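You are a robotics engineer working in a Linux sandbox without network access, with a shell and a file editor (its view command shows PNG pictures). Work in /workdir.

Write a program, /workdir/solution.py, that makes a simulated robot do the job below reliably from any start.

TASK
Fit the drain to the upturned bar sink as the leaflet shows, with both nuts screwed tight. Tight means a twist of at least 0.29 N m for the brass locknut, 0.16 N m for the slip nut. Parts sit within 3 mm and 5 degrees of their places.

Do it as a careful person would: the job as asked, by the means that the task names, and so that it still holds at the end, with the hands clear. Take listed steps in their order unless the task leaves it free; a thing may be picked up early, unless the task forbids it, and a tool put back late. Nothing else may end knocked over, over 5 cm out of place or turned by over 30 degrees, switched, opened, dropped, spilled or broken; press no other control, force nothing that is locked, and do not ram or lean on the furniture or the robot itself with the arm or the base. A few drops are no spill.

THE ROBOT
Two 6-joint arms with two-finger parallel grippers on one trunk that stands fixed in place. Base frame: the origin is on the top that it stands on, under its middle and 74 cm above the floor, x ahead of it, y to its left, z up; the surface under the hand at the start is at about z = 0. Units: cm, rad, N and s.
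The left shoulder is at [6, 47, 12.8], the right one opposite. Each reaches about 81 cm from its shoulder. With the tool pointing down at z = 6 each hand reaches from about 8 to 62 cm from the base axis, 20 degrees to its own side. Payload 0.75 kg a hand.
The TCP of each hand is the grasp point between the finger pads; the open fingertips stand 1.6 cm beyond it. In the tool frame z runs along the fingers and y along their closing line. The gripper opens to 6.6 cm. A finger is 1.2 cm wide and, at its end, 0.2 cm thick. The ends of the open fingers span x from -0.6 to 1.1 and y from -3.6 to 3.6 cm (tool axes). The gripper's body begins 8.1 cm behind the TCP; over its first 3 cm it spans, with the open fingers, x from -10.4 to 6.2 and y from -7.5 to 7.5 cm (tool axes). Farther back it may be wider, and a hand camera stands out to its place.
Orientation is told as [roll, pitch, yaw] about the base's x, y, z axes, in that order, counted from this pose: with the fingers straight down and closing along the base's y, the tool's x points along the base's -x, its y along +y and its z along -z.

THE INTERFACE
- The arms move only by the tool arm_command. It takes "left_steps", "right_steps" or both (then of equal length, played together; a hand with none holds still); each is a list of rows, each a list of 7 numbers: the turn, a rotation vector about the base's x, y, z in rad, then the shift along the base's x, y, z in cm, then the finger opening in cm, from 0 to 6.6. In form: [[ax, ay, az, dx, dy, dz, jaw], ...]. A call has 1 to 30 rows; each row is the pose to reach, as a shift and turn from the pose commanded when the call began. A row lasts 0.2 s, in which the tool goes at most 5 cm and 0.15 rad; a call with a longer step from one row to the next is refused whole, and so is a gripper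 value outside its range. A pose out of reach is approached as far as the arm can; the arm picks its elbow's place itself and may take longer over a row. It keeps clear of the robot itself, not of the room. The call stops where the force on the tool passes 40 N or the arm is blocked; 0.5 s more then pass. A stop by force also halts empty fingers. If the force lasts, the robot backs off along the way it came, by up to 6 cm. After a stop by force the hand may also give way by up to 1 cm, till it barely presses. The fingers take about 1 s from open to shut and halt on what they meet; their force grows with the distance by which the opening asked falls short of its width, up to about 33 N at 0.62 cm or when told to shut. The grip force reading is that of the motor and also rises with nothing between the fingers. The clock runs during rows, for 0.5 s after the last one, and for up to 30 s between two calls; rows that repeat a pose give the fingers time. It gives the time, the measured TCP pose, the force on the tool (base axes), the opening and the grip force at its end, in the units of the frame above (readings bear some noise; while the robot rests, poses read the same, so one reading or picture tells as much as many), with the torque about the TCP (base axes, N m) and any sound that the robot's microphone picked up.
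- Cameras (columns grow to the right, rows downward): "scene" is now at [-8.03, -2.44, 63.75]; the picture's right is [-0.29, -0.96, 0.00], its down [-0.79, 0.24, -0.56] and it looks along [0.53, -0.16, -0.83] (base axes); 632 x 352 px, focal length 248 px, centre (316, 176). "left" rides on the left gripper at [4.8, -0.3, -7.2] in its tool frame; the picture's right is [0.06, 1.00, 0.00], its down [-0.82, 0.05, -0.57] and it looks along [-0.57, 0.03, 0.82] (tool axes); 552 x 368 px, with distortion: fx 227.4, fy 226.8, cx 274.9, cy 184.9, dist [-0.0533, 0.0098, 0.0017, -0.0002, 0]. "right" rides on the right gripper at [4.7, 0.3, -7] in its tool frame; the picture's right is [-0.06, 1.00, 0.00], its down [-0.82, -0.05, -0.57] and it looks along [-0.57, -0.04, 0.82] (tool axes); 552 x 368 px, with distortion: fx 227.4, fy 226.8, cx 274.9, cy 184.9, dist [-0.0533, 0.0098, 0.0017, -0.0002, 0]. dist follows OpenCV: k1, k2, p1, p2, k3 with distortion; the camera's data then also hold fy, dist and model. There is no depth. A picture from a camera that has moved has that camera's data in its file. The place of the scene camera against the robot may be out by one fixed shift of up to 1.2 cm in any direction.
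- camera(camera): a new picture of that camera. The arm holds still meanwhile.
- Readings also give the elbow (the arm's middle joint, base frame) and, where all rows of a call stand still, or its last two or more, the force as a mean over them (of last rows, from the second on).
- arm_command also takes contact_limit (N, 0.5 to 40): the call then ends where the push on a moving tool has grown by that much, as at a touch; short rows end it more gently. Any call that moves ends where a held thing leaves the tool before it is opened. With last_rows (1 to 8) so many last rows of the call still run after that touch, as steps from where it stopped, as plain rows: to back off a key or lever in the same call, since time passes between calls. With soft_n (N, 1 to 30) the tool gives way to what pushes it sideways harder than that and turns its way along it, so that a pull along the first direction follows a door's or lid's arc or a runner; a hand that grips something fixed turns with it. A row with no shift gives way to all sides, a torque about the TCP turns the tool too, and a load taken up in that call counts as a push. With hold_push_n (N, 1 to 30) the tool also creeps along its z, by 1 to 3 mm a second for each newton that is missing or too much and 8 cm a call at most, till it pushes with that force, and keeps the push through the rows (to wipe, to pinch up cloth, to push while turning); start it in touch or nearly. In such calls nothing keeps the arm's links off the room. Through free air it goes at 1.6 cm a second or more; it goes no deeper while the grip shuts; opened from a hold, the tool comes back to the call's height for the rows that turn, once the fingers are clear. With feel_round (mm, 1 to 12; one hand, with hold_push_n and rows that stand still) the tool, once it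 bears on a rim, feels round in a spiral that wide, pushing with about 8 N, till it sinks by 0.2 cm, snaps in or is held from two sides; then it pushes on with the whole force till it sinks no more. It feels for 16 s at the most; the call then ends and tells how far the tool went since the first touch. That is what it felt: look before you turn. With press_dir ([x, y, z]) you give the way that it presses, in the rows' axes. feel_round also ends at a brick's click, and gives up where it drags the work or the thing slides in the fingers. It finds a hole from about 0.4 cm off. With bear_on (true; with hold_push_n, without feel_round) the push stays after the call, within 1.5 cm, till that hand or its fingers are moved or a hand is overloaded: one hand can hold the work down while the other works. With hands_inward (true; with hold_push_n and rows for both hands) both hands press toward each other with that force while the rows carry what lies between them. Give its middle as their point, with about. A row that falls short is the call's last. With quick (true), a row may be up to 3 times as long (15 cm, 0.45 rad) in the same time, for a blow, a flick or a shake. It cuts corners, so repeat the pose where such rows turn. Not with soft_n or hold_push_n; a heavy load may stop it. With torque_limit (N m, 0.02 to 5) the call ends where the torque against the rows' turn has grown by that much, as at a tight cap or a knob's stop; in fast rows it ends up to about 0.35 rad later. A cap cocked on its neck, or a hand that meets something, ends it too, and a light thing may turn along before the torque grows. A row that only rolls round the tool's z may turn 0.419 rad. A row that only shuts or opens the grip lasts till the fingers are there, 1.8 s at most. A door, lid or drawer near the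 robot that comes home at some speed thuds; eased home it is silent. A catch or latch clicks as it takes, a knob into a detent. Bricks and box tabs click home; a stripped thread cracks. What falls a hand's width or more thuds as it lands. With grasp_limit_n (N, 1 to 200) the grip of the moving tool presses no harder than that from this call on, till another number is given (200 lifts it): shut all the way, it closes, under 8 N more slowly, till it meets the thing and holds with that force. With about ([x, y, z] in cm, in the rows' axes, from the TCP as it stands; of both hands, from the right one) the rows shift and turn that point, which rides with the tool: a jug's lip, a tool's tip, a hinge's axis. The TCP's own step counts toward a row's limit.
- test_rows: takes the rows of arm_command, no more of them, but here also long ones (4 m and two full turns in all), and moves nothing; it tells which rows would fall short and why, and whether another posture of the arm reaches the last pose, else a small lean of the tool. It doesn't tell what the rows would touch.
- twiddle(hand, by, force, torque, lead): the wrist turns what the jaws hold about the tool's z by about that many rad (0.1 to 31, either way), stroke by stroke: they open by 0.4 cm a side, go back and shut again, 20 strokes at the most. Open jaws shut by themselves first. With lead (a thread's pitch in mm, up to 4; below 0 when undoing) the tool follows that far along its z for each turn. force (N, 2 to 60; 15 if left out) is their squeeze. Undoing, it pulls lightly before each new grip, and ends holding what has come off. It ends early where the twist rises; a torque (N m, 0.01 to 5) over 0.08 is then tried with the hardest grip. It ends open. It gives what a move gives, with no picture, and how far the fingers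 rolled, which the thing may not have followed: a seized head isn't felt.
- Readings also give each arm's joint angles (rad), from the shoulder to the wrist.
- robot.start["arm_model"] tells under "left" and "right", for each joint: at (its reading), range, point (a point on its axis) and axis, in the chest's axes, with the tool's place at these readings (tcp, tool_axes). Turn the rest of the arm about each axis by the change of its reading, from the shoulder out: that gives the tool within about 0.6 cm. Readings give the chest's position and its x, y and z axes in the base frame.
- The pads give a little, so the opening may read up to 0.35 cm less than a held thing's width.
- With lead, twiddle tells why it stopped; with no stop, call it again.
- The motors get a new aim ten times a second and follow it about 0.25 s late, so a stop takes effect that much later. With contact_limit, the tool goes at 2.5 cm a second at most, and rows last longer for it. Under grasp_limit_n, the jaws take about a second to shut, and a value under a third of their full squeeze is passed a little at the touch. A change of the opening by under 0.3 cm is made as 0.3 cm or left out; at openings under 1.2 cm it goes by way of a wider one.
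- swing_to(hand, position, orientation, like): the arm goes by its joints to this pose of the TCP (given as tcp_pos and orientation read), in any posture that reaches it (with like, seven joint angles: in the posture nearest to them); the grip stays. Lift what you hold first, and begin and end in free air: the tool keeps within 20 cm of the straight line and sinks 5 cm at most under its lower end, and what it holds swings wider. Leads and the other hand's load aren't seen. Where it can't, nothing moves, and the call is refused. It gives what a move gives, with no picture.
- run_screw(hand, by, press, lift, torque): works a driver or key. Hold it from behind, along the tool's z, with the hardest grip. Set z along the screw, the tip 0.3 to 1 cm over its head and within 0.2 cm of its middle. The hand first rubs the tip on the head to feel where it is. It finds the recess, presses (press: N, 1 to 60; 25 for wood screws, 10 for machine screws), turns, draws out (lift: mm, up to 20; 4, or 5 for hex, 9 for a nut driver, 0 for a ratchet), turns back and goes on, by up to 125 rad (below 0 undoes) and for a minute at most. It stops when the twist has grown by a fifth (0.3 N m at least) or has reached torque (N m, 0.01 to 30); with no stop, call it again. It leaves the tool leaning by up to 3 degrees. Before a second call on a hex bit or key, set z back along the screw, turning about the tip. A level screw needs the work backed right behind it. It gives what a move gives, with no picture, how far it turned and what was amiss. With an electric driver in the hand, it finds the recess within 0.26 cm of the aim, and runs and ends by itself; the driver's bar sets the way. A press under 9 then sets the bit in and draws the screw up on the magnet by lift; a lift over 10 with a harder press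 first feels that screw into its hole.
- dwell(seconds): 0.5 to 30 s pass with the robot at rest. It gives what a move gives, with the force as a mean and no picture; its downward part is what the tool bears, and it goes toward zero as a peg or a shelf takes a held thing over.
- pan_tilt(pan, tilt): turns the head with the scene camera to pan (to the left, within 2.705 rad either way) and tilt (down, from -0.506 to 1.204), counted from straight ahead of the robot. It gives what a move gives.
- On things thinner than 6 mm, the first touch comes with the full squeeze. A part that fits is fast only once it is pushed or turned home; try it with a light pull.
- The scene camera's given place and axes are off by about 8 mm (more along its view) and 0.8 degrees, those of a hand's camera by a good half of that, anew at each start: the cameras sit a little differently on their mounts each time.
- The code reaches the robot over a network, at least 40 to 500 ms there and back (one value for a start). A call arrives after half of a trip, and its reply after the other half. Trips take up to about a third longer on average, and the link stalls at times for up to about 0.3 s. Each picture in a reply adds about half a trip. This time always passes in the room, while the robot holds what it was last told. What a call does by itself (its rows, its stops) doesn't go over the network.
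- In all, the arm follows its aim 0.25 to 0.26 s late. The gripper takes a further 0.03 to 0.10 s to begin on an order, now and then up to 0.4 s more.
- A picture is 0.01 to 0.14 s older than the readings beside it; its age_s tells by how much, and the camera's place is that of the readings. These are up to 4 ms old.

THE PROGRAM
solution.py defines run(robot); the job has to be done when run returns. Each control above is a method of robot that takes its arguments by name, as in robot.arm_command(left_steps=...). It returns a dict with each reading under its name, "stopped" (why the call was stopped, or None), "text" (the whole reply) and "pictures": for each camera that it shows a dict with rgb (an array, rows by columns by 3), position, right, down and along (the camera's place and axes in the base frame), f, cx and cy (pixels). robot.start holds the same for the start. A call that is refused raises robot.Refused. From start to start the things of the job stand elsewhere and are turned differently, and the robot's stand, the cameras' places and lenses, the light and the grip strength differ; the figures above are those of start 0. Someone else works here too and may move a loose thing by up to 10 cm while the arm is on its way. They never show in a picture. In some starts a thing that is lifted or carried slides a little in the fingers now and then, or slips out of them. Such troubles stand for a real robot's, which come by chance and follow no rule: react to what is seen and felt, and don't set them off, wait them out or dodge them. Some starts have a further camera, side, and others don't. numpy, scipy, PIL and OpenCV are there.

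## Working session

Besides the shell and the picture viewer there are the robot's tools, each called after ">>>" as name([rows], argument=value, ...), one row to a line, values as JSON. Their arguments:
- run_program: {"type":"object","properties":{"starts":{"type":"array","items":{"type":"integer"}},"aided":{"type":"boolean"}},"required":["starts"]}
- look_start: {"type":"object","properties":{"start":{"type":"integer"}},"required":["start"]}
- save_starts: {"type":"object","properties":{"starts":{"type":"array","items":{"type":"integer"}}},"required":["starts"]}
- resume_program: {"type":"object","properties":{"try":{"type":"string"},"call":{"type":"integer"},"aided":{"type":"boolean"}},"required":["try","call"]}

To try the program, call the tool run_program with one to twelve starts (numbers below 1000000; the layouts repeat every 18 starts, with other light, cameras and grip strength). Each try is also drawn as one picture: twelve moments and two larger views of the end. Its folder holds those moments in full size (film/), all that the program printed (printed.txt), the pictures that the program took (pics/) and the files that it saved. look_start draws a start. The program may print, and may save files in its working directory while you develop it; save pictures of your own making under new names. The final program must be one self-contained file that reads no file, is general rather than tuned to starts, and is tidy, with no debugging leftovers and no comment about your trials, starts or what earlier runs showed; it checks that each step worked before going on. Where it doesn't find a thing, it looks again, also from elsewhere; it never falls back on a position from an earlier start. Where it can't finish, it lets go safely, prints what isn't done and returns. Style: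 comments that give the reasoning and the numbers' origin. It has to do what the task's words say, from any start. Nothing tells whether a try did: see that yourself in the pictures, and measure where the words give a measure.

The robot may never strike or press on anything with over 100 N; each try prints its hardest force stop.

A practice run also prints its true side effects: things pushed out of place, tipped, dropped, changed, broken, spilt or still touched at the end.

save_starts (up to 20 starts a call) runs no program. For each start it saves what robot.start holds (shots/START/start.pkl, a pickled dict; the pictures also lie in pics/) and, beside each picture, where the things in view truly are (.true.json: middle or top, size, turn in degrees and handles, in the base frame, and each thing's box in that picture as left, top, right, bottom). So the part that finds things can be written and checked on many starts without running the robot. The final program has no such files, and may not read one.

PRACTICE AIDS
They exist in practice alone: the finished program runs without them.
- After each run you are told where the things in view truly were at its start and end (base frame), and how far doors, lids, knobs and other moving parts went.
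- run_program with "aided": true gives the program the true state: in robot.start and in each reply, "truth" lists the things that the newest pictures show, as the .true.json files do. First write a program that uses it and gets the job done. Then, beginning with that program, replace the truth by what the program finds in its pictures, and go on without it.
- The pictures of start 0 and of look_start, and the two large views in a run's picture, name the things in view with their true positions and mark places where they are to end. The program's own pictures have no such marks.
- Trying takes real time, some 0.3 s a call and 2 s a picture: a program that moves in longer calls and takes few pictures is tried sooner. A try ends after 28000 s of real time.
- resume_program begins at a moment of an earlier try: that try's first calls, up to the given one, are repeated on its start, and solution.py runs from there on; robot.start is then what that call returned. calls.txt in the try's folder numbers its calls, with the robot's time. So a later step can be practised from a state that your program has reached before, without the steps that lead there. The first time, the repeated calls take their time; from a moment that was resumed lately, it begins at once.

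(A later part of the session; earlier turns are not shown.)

```bash
cd /workdir; ls; wc -l src/* dev/*; cat src/a_arm.py
```

```text
dev
pics
runs
shots
solution.py
src
start0
tmp
    311 src/a_arm.py
    423 src/b_see.py
    143 src/c_world.py
    174 src/d_room.py
    199 src/e_cell.py
    314 src/f_job.py
      0 dev/__pycache__
     40 dev/ba.py
     86 dev/ba2.py
     31 dev/base0.py
      9 dev/e1.py
     46 dev/e2.py
     51 dev/e3.py
     31 dev/e4.py
     38 dev/e5.py
     33 dev/e6.py
     29 dev/e7.py
     20 dev/geo.py
     48 dev/hooks.py
    122 dev/lathe.py
      2 dev/mk.sh
     14 dev/mont.py
     45 dev/off.py
     14 dev/r1.py
      6 dev/r2.py
     43 dev/sfm.py
     30 dev/t1.py
     11 dev/t10.py
     13 dev/t11.py
     23 dev/t12.py
     15 dev/t13.py
     16 dev/t14.py
     13 dev/t15.py
     34 dev/t16.py
     22 dev/t17.py
     37 dev/t18.py
     11 dev/t19.py
     26 dev/t2.py
     70 dev/t3.py
     43 dev/t4.py
     17 dev/t5.py
     11 dev/t6.py
     37 dev/t7.py
     38 dev/t8.py
     48 dev/t9.py
   2787 total
"""Fit the drain to the upturned bar sink, in the order that the leaflet shows.

The arms' readings are degrees and centimetres off, and the fits leave about a
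millimetre.  So every picture of the hand cameras serves two ends: it finds the
parts, which are all bodies of revolution of known outline, and it calibrates
the arm that took it.  Units: cm, rad, N.  Poses are 4 x 4 matrices.
"""
import cv2
import numpy as np
from scipy.linalg import block_diag
from scipy.spatial.transform import Rotation

X, Y, Z = np.eye(3)


class Trouble(Exception):
    """A step that cannot be finished; the text says why."""


class Mishap(Trouble):
    """A step that went wrong in a way that another go may put right."""


# --------------------------------------------------------------------- poses

def spin(vector):
    return cv2.Rodrigues(np.asarray(vector, float))[0]


def spin_of(matrix):
    return Rotation.from_matrix(matrix).as_rotvec()


def pose(turn=np.eye(3), place=(0, 0, 0)):
    result = np.eye(4)
    result[:3, :3], result[:3, 3] = turn, place
    return result


def moved(start, shift):
    return pose(start[:3, :3], start[:3, 3] + shift)


def inverse(frame):
    return pose(frame[:3, :3].T, -frame[:3, :3].T @ frame[:3, 3])


def carry(frame, points):
    return np.asarray(points) @ frame[:3, :3].T + frame[:3, 3]


def between(first, last, share):
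    turn = spin(share * spin_of(last[:3, :3] @ first[:3, :3].T))
    return pose(turn @ first[:3, :3], first[:3, 3] + share * (last[:3, 3] - first[:3, 3]))


def length(vector):
    return np.linalg.norm(vector, axis=-1)


def tilt(frame):
    return np.arccos(np.clip(frame[2, 2], -1, 1))


def heading(azimuth, lean=0.0):
    """Tool axes with the fingers down, leaning towards the azimuth about their closing line."""
    return spin(Z * azimuth) @ spin(Y * (np.pi - lean))


# ----------------------------------------------------------------------- arm

OPEN = 6.6
# Links and joint ranges as robot.start["arm_model"] has them, with the arm straight up.
LINKS = np.array([[0, 0, 0], [5.95, 0, 30], [0, 0, 30], [0, 0, 0], [0, 0, 0], [0, 0, 19.98]])
JOINT_AXES = np.array([Z, Y, Y, Z, Y, Z])
LOWEST = np.array([-3.05, -1.81, 0.22, -3.05, -1.83, -3.05])
HIGHEST = np.array([3.05, 1.22, 3.10, 3.05, 2.19, 3.05])
# A joint comes to rest anywhere within this band of its aim (dry friction, rad) ...
FRICTION = np.array([7, 14, 13, 3, 6, 7]) * 1e-3
# ... and the band's middle hangs below the aim by this much per cm of the weight's lever.
SAG = np.array([0, 0.33, 0.33, 0.5, 0.5, 0]) * 1e-3
# A joint's miss below this shifts the tool by about half a millimetre, and is let be.
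NEAR_ENOUGH = np.array([1, 1.5, 2, 3, 3, 3]) * 1e-3
# What is unknown about an arm, with its likely size.
OFFSET, FLEX, STAND, TIP, CAM_TURN, CAM_SHIFT = (
    slice(0, 6), slice(6, 12), slice(12, 15), slice(15, 18), slice(18, 21), slice(21, 24))
DOUBT = np.r_[0.02, 0.03, 0.03, 0.05, 0.05, 0.05,  1e-7, 1e-4, 1e-4, 3e-4, 3e-4, 1e-7,
              [0.7] * 3, 0.005, 0.005, 1e-6, [0.007] * 3, [0.45] * 3]


class Arm:
    """One arm: its calibration, and moves that are given as true poses of the TCP."""

    def __init__(self, robot, side):
        self.robot, self.side = robot, side
        self.shoulder = np.array([6, 47 if side == "left" else -47, 12.8])
        self.error = np.zeros(len(DOUBT))
        self.jaw = OPEN
        self.drag = np.array([-FRICTION, FRICTION])
        self.table_tone = (0.25, 0.25, 4.6)
        self.reply = robot.start
        self.told_mounts = [inverse(self.read_pose()) @ told_pose(robot.start["pictures"][side])]
        self.aim, self.sure = self.aim_for(self.angles), False

    def chain(self, angles):
        """The tool's pose at these angles, and each joint's place and axis."""
        turn, place, places, axes = np.eye(3), self.shoulder, [], []
        for angle, axis, link in zip(angles, JOINT_AXES, LINKS):
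            places.append(place)
            axes.append(turn @ axis)
            turn = turn @ spin(axis * angle)
            place = place + turn @ link
        return pose(turn, place), np.array(places), np.array(axes)

    def unchain(self, tool):
        """The angles for a pose, elbow up; beyond reach the arm comes out straight."""
        wrist = carry(tool, -LINKS[5]) - self.shoulder
        upper, fore = length(LINKS[1]), length(LINKS[2])
        crank = np.arctan2(LINKS[1, 0], LINKS[1, 2])
        bend = np.arccos(np.clip((wrist @ wrist - upper**2 - fore**2) / (2 * upper * fore), -1, 1))
        swing = np.arctan2(wrist[1], wrist[0])
        lift = np.arctan2(length(wrist[:2]), wrist[2]) - crank - np.arctan2(
            fore * np.sin(bend), upper + fore * np.cos(bend))
        rest = (spin(Z * swing) @ spin(Y * (lift + bend + crank))).T @ tool[:3, :3]
        return np.array([swing, lift, bend + crank, np.arctan2(rest[1, 2], rest[0, 2]),
                         np.arccos(np.clip(rest[2, 2], -1, 1)), np.arctan2(rest[2, 1], -rest[2, 0])])

    def levers(self, angles):
        """The weight's lever about each joint: the hand, and half as much at the elbow."""
        tool, places, axes = self.chain(angles)
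        result = (np.cross(Z, carry(tool, -14 * Z) - places) * axes).sum(1)
        result[1] += 0.5 * np.cross(Z, places[2] - places[1]) @ axes[1]
        return result

    def stand(self):
        return pose(spin(self.error[TIP]), self.shoulder + self.error[STAND]) @ pose(place=-self.shoulder)

    def true_angles(self, angles):
        return angles + self.error[OFFSET] + self.error[FLEX] * self.levers(angles)

    def tool_at(self, angles):
        return self.stand() @ self.chain(self.true_angles(angles))[0]

    def angles_for(self, tool):
        """What the joints read when the tool truly has this pose."""
        angles = self.unchain(inverse(self.stand()) @ tool) - self.error[OFFSET]
        return angles - self.error[FLEX] * self.levers(angles)

    def ease(self, tool):
        """How freely the arm moves at a pose: the elbow's bend (rad), or less near a joint's end.

        A straight wrist, or one over the shoulder, counts as an end too: joints whirl there.
        So does an upper arm that leans out sideways past the arm's own foot: a wall may be there.
        """
        true = self.unchain(inverse(self.stand()) @ tool)
        angles = true - self.error[OFFSET]
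        wrist = length((carry(tool, -LINKS[5]) - self.shoulder)[:2])
        outward = LINKS[1, 2] * np.sin(true[1]) * np.sin(true[0]) * np.sign(self.shoulder[1])
        return min(min(true[2], angles[2]) - LOWEST[2], 2.5 * (HIGHEST - angles).min(), 1.5 * (angles[4] - 0.1),
                   2.5 * np.delete(angles - LOWEST, 2).min(), wrist / 10 - 0.7, 1 - outward / 10)

    @property
    def mount(self):
        return remount(self.told_mounts[0], np.r_[self.error[CAM_TURN], self.error[CAM_SHIFT]])

    def reading(self, name):
        return np.array(self.reply[f"{self.side}_{name}"], float)

    def read_pose(self):
        turn = Rotation.from_euler("xyz", self.reading("orientation")).as_matrix()
        return pose(turn @ heading(0), self.reading("tcp_pos"))

    @property
    def angles(self):
        return self.unchain(self.read_pose())

    @property
    def tool(self):
        return self.tool_at(self.angles)

    def aim_for(self, angles):
        return self.chain(angles - SAG * self.levers(angles))[0]

    def find_aim(self):
        """Rows count from the commanded pose, which no reading gives, and which a stop shifts.

        In free air, come to it from both sides: friction's misses cancel in the mean.
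        """
        middle, swing, rests = self.aimed, 3 * FRICTION * [1, 1, -1, 1, 1, 1], []
        for sense in (1, -1):
            if not self.play([middle + sense * share * swing for share in (0.5, 1, 1, 0.6, 0.25, 0)]):
                return
            rests.append(self.angles)
        note("aim", self.side, (np.mean(rests, 0) - middle) * 1e3, (rests[0] - rests[1]) * 500, self.drag.mean(0) * 1e3)
        self.aim, self.sure = self.aim_for(np.mean(rests, 0)), True
        self.drag -= self.drag.mean(0)

    def rows(self, path):
        return [[*map(float, spin_of(aim[:3, :3] @ self.aim[:3, :3].T)),
                 *map(float, aim[:3, 3] - self.aim[:3, 3]), float(self.jaw)]
                for aim in map(self.aim_for, path)]

    def play(self, path, finer=True, **options):
        """Run through joint angles, one set a row.  Tells whether the arm got through."""
        for first in range(0, len(path), 30):
            part = path[first:first + 30]
            try:
                self.reply = self.robot.arm_command(**{self.side + "_steps": self.rows(part)}, **options)
            except self.robot.Refused:
                if not finer:
                    raise
                rest = [self.aimed, *path[first:]]
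                return self.play([a + (b - a) * k / 3 for a, b in zip(rest, rest[1:]) for k in (1, 2, 3)], False, **options)
            if self.reply["stopped"] or "out of reach" in self.reply["text"]:
                # The robot then takes the pose that it has reached for its command.
                self.aim, self.sure = self.read_pose(), False
                return False
            self.aim = self.aim_for(part[-1])
        return True

    @property
    def aimed(self):
        """The angles round which the arm rests under its present aim."""
        angles = self.unchain(self.aim)
        return angles + SAG * self.levers(angles + SAG * self.levers(angles))

    def line(self, first, last):
        """Joint angles on the way from pose to pose, finely spaced.

        Where the arm swings, the wrist goes in an arc round the shoulder, since a straight line
        past it would throw the elbow out; it rolls the way round that its range allows.
        """
        change = self.angles_for(last) - self.angles_for(first)
        yaw, shares = change[0] - change[5], np.linspace(0, 1, 25)
        unrolled = pose(spin(-Z * yaw) @ last[:3, :3], last[:3, 3])
        tools = [between(first, unrolled, share) for share in shares]
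        tools = [pose(spin(Z * yaw * share) @ tool[:3, :3], tool[:3, 3]) for tool, share in zip(tools, shares)]
        if abs(yaw) + abs(change[0]) > 0.3:
            wrists = [(carry(tool, -LINKS[5]) - self.shoulder) * [1, 1, 0] for tool in tools]
            growth = length(wrists[-1]) / length(wrists[0]) - 1
            swing = np.arctan2(*wrists[-1][1::-1]) - np.arctan2(*wrists[0][1::-1])
            tools = [moved(tool, spin(Z * swing * share) @ wrists[0] * (1 + growth * share) - wrist)
                     for tool, wrist, share in zip(tools, wrists, shares)]
        return [self.angles_for(tool) for tool in tools]

    def go(self, *stops, stride=3.5):
        """Go through poses in free air, in rows that start and end gently and keep a row's limits."""
        stops = (self.tool_at(self.aimed),) + stops
        path = []
        for first, last in zip(stops, stops[1:]):
            fine = np.array(self.line(first, last))
            tools = [self.chain(angles)[0] for angles in fine]
            rows = np.cumsum([0] + [max(length(b[:3, 3] - a[:3, 3]) / stride, 1e-4,
                                        length(spin_of(b[:3, :3] @ a[:3, :3].T)) / 0.125) for a, b in zip(tools, tools[1:])])
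            speed = np.r_[0.35, 0.7, np.ones(max(int(rows[-1]) - 1, 0)), 0.7, 0.35] if rows[-1] > 0.5 else [1]
            if rows[-1] > 0.01:
                marks = rows[-1] * np.cumsum(speed) / np.sum(speed)
                path += list(np.transpose([np.interp(marks, rows, joint) for joint in fine.T]))
        return self.play(path)

    def nudge(self, tool, stride=0.6):
        """Go straight to a pose close by, with each joint's aim ahead by what its friction swallows."""
        now, first = self.angles, self.tool
        way = self.angles_for(tool) - now
        lag, sense, forward = self.aimed - now, np.sign(way), (way > 0).astype(int)
        drag = sense * self.drag[forward, range(6)]
        # A joint that is still behind keeps its lead, so it is pushed harder with each go, within a bound.
        lead = sense * np.clip(sense * lag, drag - 0.15 * FRICTION, drag + 1.5 * FRICTION)
        count = 1 + int(np.ceil(max(length(tool[:3, 3] - first[:3, 3]) / stride, np.abs(way).max() / 0.1)))
        moving = np.abs(way) > NEAR_ENOUGH
        through = self.play([np.where(moving, self.angles_for(between(first, tool, share)) + lead, now + lag)
                             for share in np.arange(1, count + 1) / count])
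        slid = moving & (sense * (self.angles - now) > np.maximum(3e-3, 0.6 * np.abs(way)))
        if through:
            met = sense * np.clip(sense * (self.aimed - self.angles), -0.5 * FRICTION, 2.5 * FRICTION)
            self.drag[forward, range(6)] += 0.5 * slid * (met - sense * drag)
        return through

    def settle(self, tool, sideways=0.07, upward=0.15, goes=6):
        """Nudge until the TCP is at a pose within these cm.  Gives what it still misses by."""
        for _ in range(goes):
            miss = self.tool[:3, 3] - tool[:3, 3]
            turn = length(spin_of(self.tool[:3, :3] @ tool[:3, :3].T))
            if length(miss[:2]) < sideways and abs(miss[2]) < upward and turn < 0.015 or not self.nudge(tool):
                break
        return self.tool[:3, 3] - tool[:3, 3]

    def centred(self, tool):
        """The angles to aim at so that friction leaves the arm nearest to a pose, whichever way it comes."""
        return self.angles_for(tool) + self.drag.mean(0)

    def set_jaw(self, opening, force=200):
        """Open or shut the fingers where the hand stands.  Gives the opening that they reach."""
        self.jaw = opening
        self.reply = self.robot.arm_command(**{self.side + "_steps": [[0] * 6 + [float(opening)]] * 2},
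                                            grasp_limit_n=force)
        return float(self.reading("opening"))


def squared_up(frame):
    left, _, right = np.linalg.svd(frame[:3, :3])
    return pose(left @ right, frame[:3, 3])


def told_pose(picture):
    """Where the robot believes the camera of a picture to be."""
    return squared_up(pose(np.c_[picture["right"], picture["down"], picture["along"]], picture["position"]))


def remount(mount, change):
    return pose(spin(change[:3]) @ mount[:3, :3], mount[:3, 3] + change[3:])wc: dev/__pycache__: Is a directory
```

```bash
cd /workdir; cat src/d_room.py src/e_cell.py
```

```text
# ---------------------------------------------------------------------- room

def block(place, top, rounding, half=(0, 0), yaw=0.0):
    """An upright obstacle: a box with round corners, or with no straight sides a drum."""
    return np.r_[place[:2], top, rounding, half, yaw]


def distance(points, blocks):
    """From each point to the nearest block; below 0 inside one."""
    x, y, top, rounding, long, wide, yaw = np.transpose(blocks)
    dx, dy = points[:, :1] - x, points[:, 1:2] - y
    along = np.abs(dx * np.cos(yaw) + dy * np.sin(yaw)) - long
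    across = np.abs(dy * np.cos(yaw) - dx * np.sin(yaw)) - wide

    def beyond(first, second):
        return np.hypot(np.maximum(first, 0), np.maximum(second, 0)) + np.minimum(np.maximum(first, second), 0)
    return beyond(beyond(along, across) - rounding, points[:, 2:] - top).min(1)


def sink_blocks(place, yaw):
    """The rim, the cleats that hold it, and the bowl."""
    return [block(place, 1.2, 1, (12.3, 14), yaw), block(place, 2.5, 0, (5, 17.3), yaw),
            block(place, 11.5, 2, (8.3, 10), yaw)]


def rack_blocks(place, yaw):
    """The bar on which a ring lies, and its two feet."""
    foot = spin(Z * yaw) @ X * 4.5
    return [block(place, 1.6, 0, (6.7, 1.7), yaw)] + [block(place + side * foot, 1.6, 0, (0.8, 3), yaw) for side in (-1, 1)]


# The arms' feet and turrets, and the foot and pole of the head.
OWN_BLOCKS = [block((6, side * 47), top, radius) for side in (-1, 1) for top, radius in ((1.6, 10.5), (17, 7.2))] \
    + [block((0, 0), 3, 4.8), block((-1, 0), 70, 3)]
# The gripper's body with its camera, as a box with its empty corners cut off.
BODY = np.array([(x, side * y, z) for z in (-8.1, -11.1) for side in (-1, 1)
                 for x, y in ((-10.4, 0), (-10.4, 3.5), (-7, 5.5), (-4, 7.5), (0, 7.5), (4, 7.5), (6.2, 3.5), (6.2, 0))]
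                + [(x, y, -6.6) for x in (3, 6.8) for y in (-2.3, 2.3)] + [(x, 0, -8.1) for x in (-7, -3.5, 0)])
TIP_DEPTH = 1.61


def hand_points(opening):
    """Points on the hand's outside, in tool axes.  The fingers thicken from their tips up."""
    return np.array([(x, side * min(opening / 2 + y, 7.5), TIP_DEPTH - up) for up in (0, 1, 2.5, 4.5, 7) for side in (-1, 1)
                     for x in (-0.6 - 0.28 * up, 1.1 + 0.15 * up) for y in (0, 0.3 + 0.43 * up)] + list(BODY))


def elbow_room(arm, tool, hand, blocks):
    """How near the hand and the forearm (4 cm round their middle line) come to any block."""
    joints = arm.chain(arm.unchain(tool))[1]
    spine = np.vstack([carry(tool, [-13 * Z, -17 * Z]), np.linspace(joints[4], joints[2], 7)])
    return min(distance(carry(tool, hand), blocks).min(), distance(spine, blocks).min() - 4)


def raised(arm, tool, height):
    """The pose lifted to a height, and drawn in or out as far as the arm needs for that."""
    lifted = moved(tool, Z * max(height - tool[2, 3], 0))
    wrist = (carry(lifted, -LINKS[5]) - arm.shoulder) * [1, 1, 0]
    way = wrist / length(wrist) * np.sign(30 - length(wrist))
    choices = [moved(lifted, way * step) for step in range(22)]
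    return next((each for each in choices if arm.ease(each) > 0.28), lifted if lifted[2, 3] > tool[2, 3] else tool)


# -------------------------------------------------------------------- grasps

# Over the top of a part: where a held part waits, and where the fingertips wait for a look.
HOVER, STAND_OFF = 2.0, 3.5
# The middle of the pads' width, in tool x.
PINCH_X = 0.25
YAWS = np.arange(-np.pi, np.pi, np.pi / 18)


class Task:
    """How a part is held, and where it goes.

    pinch is the point between the pads in the part's axes, and sunk how far the
    fingertips pass it, though never below floor; the pads meet it at width, with
    force.  Then come heights of the part's underside over the strainer's top: at
    entry it starts to slide onto base, at loose the fingers let go, and at rest it
    stays.  A nut has a thread too: (pitch, its height when home, the twist asked).
    """

    def __init__(self, shape, pinch, sunk, floor, width, force, base, entry, loose, rest, thread=None):
        self.shape, self.pinch, self.sunk, self.floor = shape, np.array(pinch, float), sunk, floor
        self.width, self.force, self.base, self.thread = width, force, base, thread
        self.entry, self.loose, self.rest = entry, loose, rest
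        self.by_wall = self.pinch[1] > 0
        self.opening = min(width + 1.4, OPEN)

    def held(self, lean, side, rest):
        """The part's pose in tool axes, for a hand that leans so."""
        turn = heading(0, lean)
        tool = pose(turn, self.pinch * [1, side, 1] - turn @ [PINCH_X, 0, TIP_DEPTH - self.sunk])
        lowest = carry(tool, [(-0.6, 0, TIP_DEPTH), (1, 0, TIP_DEPTH)])[:, 2].min()
        # A hand that would come too low goes back along its fingers.
        short = max(max(self.floor, 0.03 - rest) - lowest, 0)
        return inverse(moved(tool, -turn[:, 2] * short / np.cos(lean)))


# In the leaflet's order.  The rings are wider than the jaws open, so they are taken by their wall,
# and let go where the inner finger still clears the strainer's neck.
TASKS = (Task(GASKET, (0, 5, 0.2), 0.55, -1, 1.2, 12, STRAINER, 0, -3.4, -8.8),
         Task(RING, (0, 5, 0.1), 0.55, -1, 1.2, 12, STRAINER, 0, -3.4, -8.4),
         Task(CUP, (0, 0, 4.7), 0.6, 4.05, 5.7, 20, STRAINER, 0, -8.0, -8.2),
         Task(LOCKNUT, (0, 0, 0.55), 0.6, 0, 5.95, 20, STRAINER, 0, -2.1, -2.28, (0.175, -3.0, 0.29)),
         Task(WASHER, (0, 0, 0.82), 0.35, 0.2, 4.1, 8, STRAINER, 0, -0.45, -0.7),
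         Task(TAILPIECE, (0, 0, 4), 1.2, 0, 3.8, 15, WASHER, 0.95, 0.3, 0.27),
         Task(SLIP_NUT, (0, 0, 0.9), 0.6, 0.1, 5.4, 15, TAILPIECE, 8.25, 0.1, -0.06, (0.215, -0.75, 0.16)))


def tool_for(held, place, yaw):
    """The tool's pose that has a held part upright at a place."""
    return pose(spin(Z * yaw), place) @ inverse(held)


def reach_cost(ease):
    """Near its ends an arm steers badly."""
    return np.inf if ease < 0.17 else 10 * max(0.55 - ease, 0)**2


def best_yaw(arm, held, places):
    """The cost and the yaw with which an arm best brings a held part to all these places."""
    outward = np.arctan2(*(places[0] - arm.shoulder)[1::-1])
    return min((reach_cost(min(arm.ease(tool_for(held, place, outward + yaw)) for place in places)) + 0.1 * yaw**2,
                outward + yaw) for yaw in YAWS[::2])


def backed(tool, height):
    """The pose drawn back along the fingers till their tips are at a height."""
    return moved(tool, tool[:3, 2] * (height - carry(tool, TIP_DEPTH * Z)[2]) / tool[2, 2])


def plan_grasps(arms, task, place, strainer, blocks):
    """Ways to take a part that also let it be put on, the best first: (cost, arm, held, yaw).

    The sink lies at the edge of both arms' reach, so the hand mostly has to lean
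    there; since the part must stay upright, it is picked with that same lean.
    """
    hand, plans = hand_points(task.opening), []
    ends = [strainer + Z * (task.entry + HOVER), strainer + Z * task.loose]
    # Beyond the sink stands the leaflet, leaning back: the hand reaches past a part there as little as it can.
    limit = max(place[0] + 3, strainer[0] + 12)
    # Likewise sideways past the arms' feet, where a wall may be.
    side_limit = max(abs(place[1]) + 3, 56)
    for arm in arms:
        # Over the sink, the forearm would pass too near what is already fitted.
        crossing = 3.0 * ((place[1] - strainer[1]) * arm.shoulder[1] < 0)
        for lean in np.arange(-0.3, 0.81, 0.1) if length((place - arm.shoulder)[:2]) < 75 else ():
            for side in (-1, 1) if task.by_wall else (1,):
                held = task.held(lean, side, place[2])
                base = crossing + 3 * lean**2 + best_yaw(arm, held, ends)[0]
                for yaw in YAWS if base < np.inf else ():
                    tool = tool_for(held, place, yaw)
                    cost = base + reach_cost(arm.ease(tool))
                    if cost < np.inf:
                        points = carry(tool, hand)
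                        cost += 0.08 * max((points[:, 0] - 0.3 * points[:, 2]).max() - limit, 0)**2
                        cost += 0.03 * max(np.abs(points[:, 1]).max() - side_limit, 0)**2
                        plans.append((cost + 0.03 * arm.unchain(tool)[5]**2, arm, held, yaw))
    ranked = []
    for cost, arm, held, yaw in sorted(plans, key=lambda plan: plan[0]):
        if len(ranked) > 5 and cost > sorted(plan[0] for plan in ranked)[3]:
            break
        grasp = tool_for(held, place, yaw)
        look = backed(grasp, place[2] + task.shape.top + STAND_OFF)
        high = raised(arm, look, strainer[2] + 8)
        tools = [grasp, look, between(look, high, 0.3), between(look, high, 0.6), high]
        room = np.array([elbow_room(arm, tool, hand, blocks) for tool in tools])
        # The hand is steered to a millimetre at the part, but only to a centimetre on its way.
        if room[0] > 0.3 and room[1:].min() > 1 and min(arm.ease(tool) for tool in tools) > 0.15:
            ranked.append((cost + 4 * (np.maximum(1 - room / [3, 4, 4, 4, 4], 0)**2).sum(), arm, held, yaw))
    return sorted(ranked, key=lambda plan: plan[0])


# ------------------------------------------------------------------ workplace

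# Poses (x, y, z, azimuth, lean) for the left hand, mirrored for the right: high above
# everything, and turned so that between them they show all of that arm's side.
SURVEY = ((27, 42, 32, 0, 0.1), (27, 44, 28, 1.2, 0.1), (38, 36, 31, 0, 0.3), (42, 16, 32, -0.8, 0.3),
          (28, 12, 33, -1.2, 0.45), (30, 24, 30, -1.2, 0.1), (17, 21, 29, -2.6, 0.1), (27, 38, 30, -2.6, -0.15),
          (26, 44, 27, -2.2, -0.15), (26, 38, 31, -1.0, -0.15))
PARK = (31, 43, 34, 0, 0.1)


def station(arm, x, y, z, azimuth, lean):
    sign = np.sign(arm.shoulder[1])
    return pose(heading(sign * azimuth, lean), (x, sign * y, z))


def bearing(arm, point):
    return np.arctan2(*(point - arm.shoulder)[1::-1])


def aimed_at(point, azimuth, lean, away):
    """The tool's pose that shows a point so many cm from the camera, clear of the fingers."""
    turn = heading(azimuth, lean)
    return pose(turn, point - turn @ [4.75 - away * np.sin(0.3), 0, away * np.cos(0.3) - 7.15])


def spots(shape, height):
    """Where a shape may stand: anywhere on the table within the arms' reach."""
    step = 0.3 if shape is STRAINER else 0.5
    grid = np.mgrid[12:48:step, -24:24:step] if shape is STRAINER else np.mgrid[-8:70:step, -68:68:step]
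    return np.c_[grid.reshape(2, -1).T, np.full(grid[0].size, height)]


class Workplace:
    """The arms and what is known of the table: finding things, and getting about among them."""

    def __init__(self, robot):
        self.robot = robot
        self.arms = [Arm(robot, side) for side in ("left", "right")]
        self.world = World(self.arms)
        self.fixtures = []
        self.load = None

    @property
    def strainer(self):
        return self.world.things[STRAINER].place

    def snap(self, arm):
        view = View(arm, self.robot.camera(camera=arm.side)["pictures"][arm.side])
        self.world.views.append(view)
        return view

    def look(self, arm, learn=True):
        """Take a picture, find in it what should be there, and learn from that."""
        for old in self.world.views:
            old.forget()
        view = self.snap(arm)
        view.prepare()
        self.world.screen(view)
        if self.load:
            view.blockers.append((self.load.shape, inverse(arm.mount) @ self.load.held))
        if learn:
            self.world.sight_all(view)
            self.world.adjust()
        return view

    def survey(self):
        """Look over the table with both hands; find everything, and calibrate the arms on it."""
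        for arm in self.arms:
            arm.go(station(arm, *PARK))
            arm.find_aim()
        for arm in self.arms:
            views = []
            for each in SURVEY:
                arm.go(station(arm, *each))
                views.append(self.snap(arm))
            arm.go(station(arm, *PARK))
            self.world.seat_camera(views)
        views = self.world.views
        for view in views:
            view.prepare()
        for shape in (STRAINER,) + PARTS:
            self.gather(views, shape)
        self.world.adjust((1e4, 1e3, 100, 30, 12, 12))
        for _ in range(2):
            for view in views:
                self.world.screen(view)
                self.world.sight_all(view)
            self.world.adjust((30, 12, 12))
        things = self.world.things
        if STRAINER not in things:
            raise Trouble("the sink's strainer is not to be seen")
        self.add_fixture(views, things[STRAINER], sink_blocks, 0, np.arange(12, 21))
        for shape in (GASKET, RING):
            if shape in things:
                self.add_fixture(views, things[shape], rack_blocks, 1.3, (2.2, 3, 3.7, 6.3))

    def gather(self, views, shape):
        """Mark a shape where the pictures agree best; before calibration they differ by up to 5 cm."""
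        others = [mark.place for mark in self.world.things.values()]
        found = [(view, sighting, (view.camera @ sighting.frame)[:3, 3]) for view in views
                 for sighting in view.search(shape, spots(shape, shape.rest))]
        found = [each for each in found if all(length((each[2] - other)[:2]) > 5 for other in others)]

        def near(place):
            return {view: (sighting, at) for view, sighting, at in sorted(found, key=lambda each: each[1].merit)
                    if length((at - place)[:2]) < 5 and sighting.merit > 0.07}
        groups = [near(place) for _, _, place in found]
        best = max(groups, key=lambda group: sum(sighting.merit**2 for sighting, _ in group.values()), default={})
        note("gather", shape.name, [round(float(each.merit), 2) for each, _ in best.values()])
        if sum(sighting.merit**2 for sighting, _ in best.values()) > (0.06 if shape.colour else 0.02):
            place = np.median([at for _, at in best.values()], 0)
            mark = self.world.add(shape, np.r_[place[:2], shape.rest], (10, 10, 0.5 if shape is STRAINER else 0.02))
            for view, (sighting, _) in best.items():
                view.sightings[mark] = sighting

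    def add_fixture(self, views, mark, blocks_at, height, radii):
        """Note the fixture under a mark, turned so that its blocks cover just what is not bare table."""
        points = np.r_[mark.place[:2], height] + np.vstack([revolve((radius, 0), YAWS) for radius in radii])
        covered = np.zeros(len(points))
        for view in views:
            own = carry(inverse(view.camera), points)
            covered += view.in_sight(own) * (0.5 - sample(view.colours["table"], view.project(own)))
        yaw = max(np.arange(0, np.pi, np.pi / 36),
                  key=lambda yaw: covered @ np.clip(0.5 - distance(points, blocks_at(mark.place, yaw)), 0, 1))
        self.fixtures.append((blocks_at, mark, yaw))

    def viewpoint(self, arm, point, turn, lean, away):
        """A pose within easy reach that shows a point, leaning this much or as little more as needed."""
        tools = (aimed_at(point, bearing(arm, point) + turn, each, away) for each in np.arange(lean, 1.2, 0.05))
        return next((tool for tool in tools if arm.ease(tool) > 0.3), None)

    def study_strainer(self, arm):
        """Close pictures of the strainer from several sides: they calibrate the arm just where it must be exact."""
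        mark, seen = self.world.things[STRAINER], 0
        for turn, lean, away in ((0.6, 0.5, 15), (0, 0.15, 17), (-0.6, 0.5, 15), (0, 0.85, 15)):
            tool = self.viewpoint(arm, self.strainer, turn, lean, away)
            if tool is not None:
                self.travel(arm, tool)
                seen += mark in self.look(arm).sightings
        note("study", arm.side, seen)
        if not seen:
            raise Trouble(f"the {arm.side} hand cannot make out the strainer")

    def hunt(self, shape, near):
        """Find a part that is not where it was: first from the poses that best show that place, then from all."""
        self.world.remove(shape)

        def remoteness(arm, tool):
            own = carry(inverse(tool @ arm.mount), near)
            return length(own / length(own) - [0, -0.25, 0.97]) + 0.02 * length(own)
        stations = [(arm, station(arm, *each)) for arm in self.arms for each in SURVEY]
        for arm, tool in sorted(stations, key=lambda each: remoteness(*each)):
            arm.jaw = OPEN
            self.travel(arm, tool)
            view = self.look(arm)
            found = []
            for height in {0, shape.rest}:
                found += [(sighting, height) for sighting in view.search(shape, spots(shape, height))
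                          if abs((view.camera @ sighting.frame)[2, 3] - height) < 0.8]
            note("hunt", [(round(float(each.merit), 2), (view.camera @ each.frame)[:3, 3]) for each, _ in found])
            debug_view(view, [(shape, each.frame) for each, _ in found])
            sighting, height = max(found, key=lambda each: each[0].merit, default=(None, 0))
            if sighting and sighting.merit > 0.25:
                mark = self.world.add(shape, np.r_[(view.camera @ sighting.frame)[:2, 3], height], (2, 2, 0.02))
                view.sightings[mark] = sighting
                self.world.adjust()
                return
        raise Trouble(f"the {shape.name} is nowhere to be seen")

    def blocks(self, but=None):
        return OWN_BLOCKS + [each for blocks_at, mark, yaw in self.fixtures for each in blocks_at(mark.place, yaw)] \
            + [block(mark.place, mark.place[2] + shape.top, shape.radius)
               for shape, mark in self.world.things.items() if shape is not but]

    @property
    def summit(self):
        """The height of the highest thing on the table."""
        return max(each[2] for each in self.blocks()[len(OWN_BLOCKS):])

    def travel(self, arm, goal):
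        """Up over everything, across, and down; the other arm makes way first."""
        for other in self.arms:
            if other is not arm:
                self.park(other)
        self.fly(arm, goal)

    def park(self, arm):
        if length(arm.tool[:3, 3] - station(arm, *PARK)[:3, 3]) > 3:
            self.fly(arm, station(arm, *PARK))

    def fly(self, arm, goal):
        # The fingertips, and whatever hangs below them, pass 3 cm over the summit.
        height = self.summit + 5 + (0.8 * self.load.shape.top if self.load else 0)
        if not arm.sure and arm.go(raised(arm, arm.tool_at(arm.aimed), height + 2)):
            arm.find_aim()
        if not arm.go(raised(arm, arm.tool_at(arm.aimed), height), raised(arm, goal, height), goal):
            raise Mishap(f"the {arm.side} arm was stopped on its way ({arm.reply['stopped']})")
```

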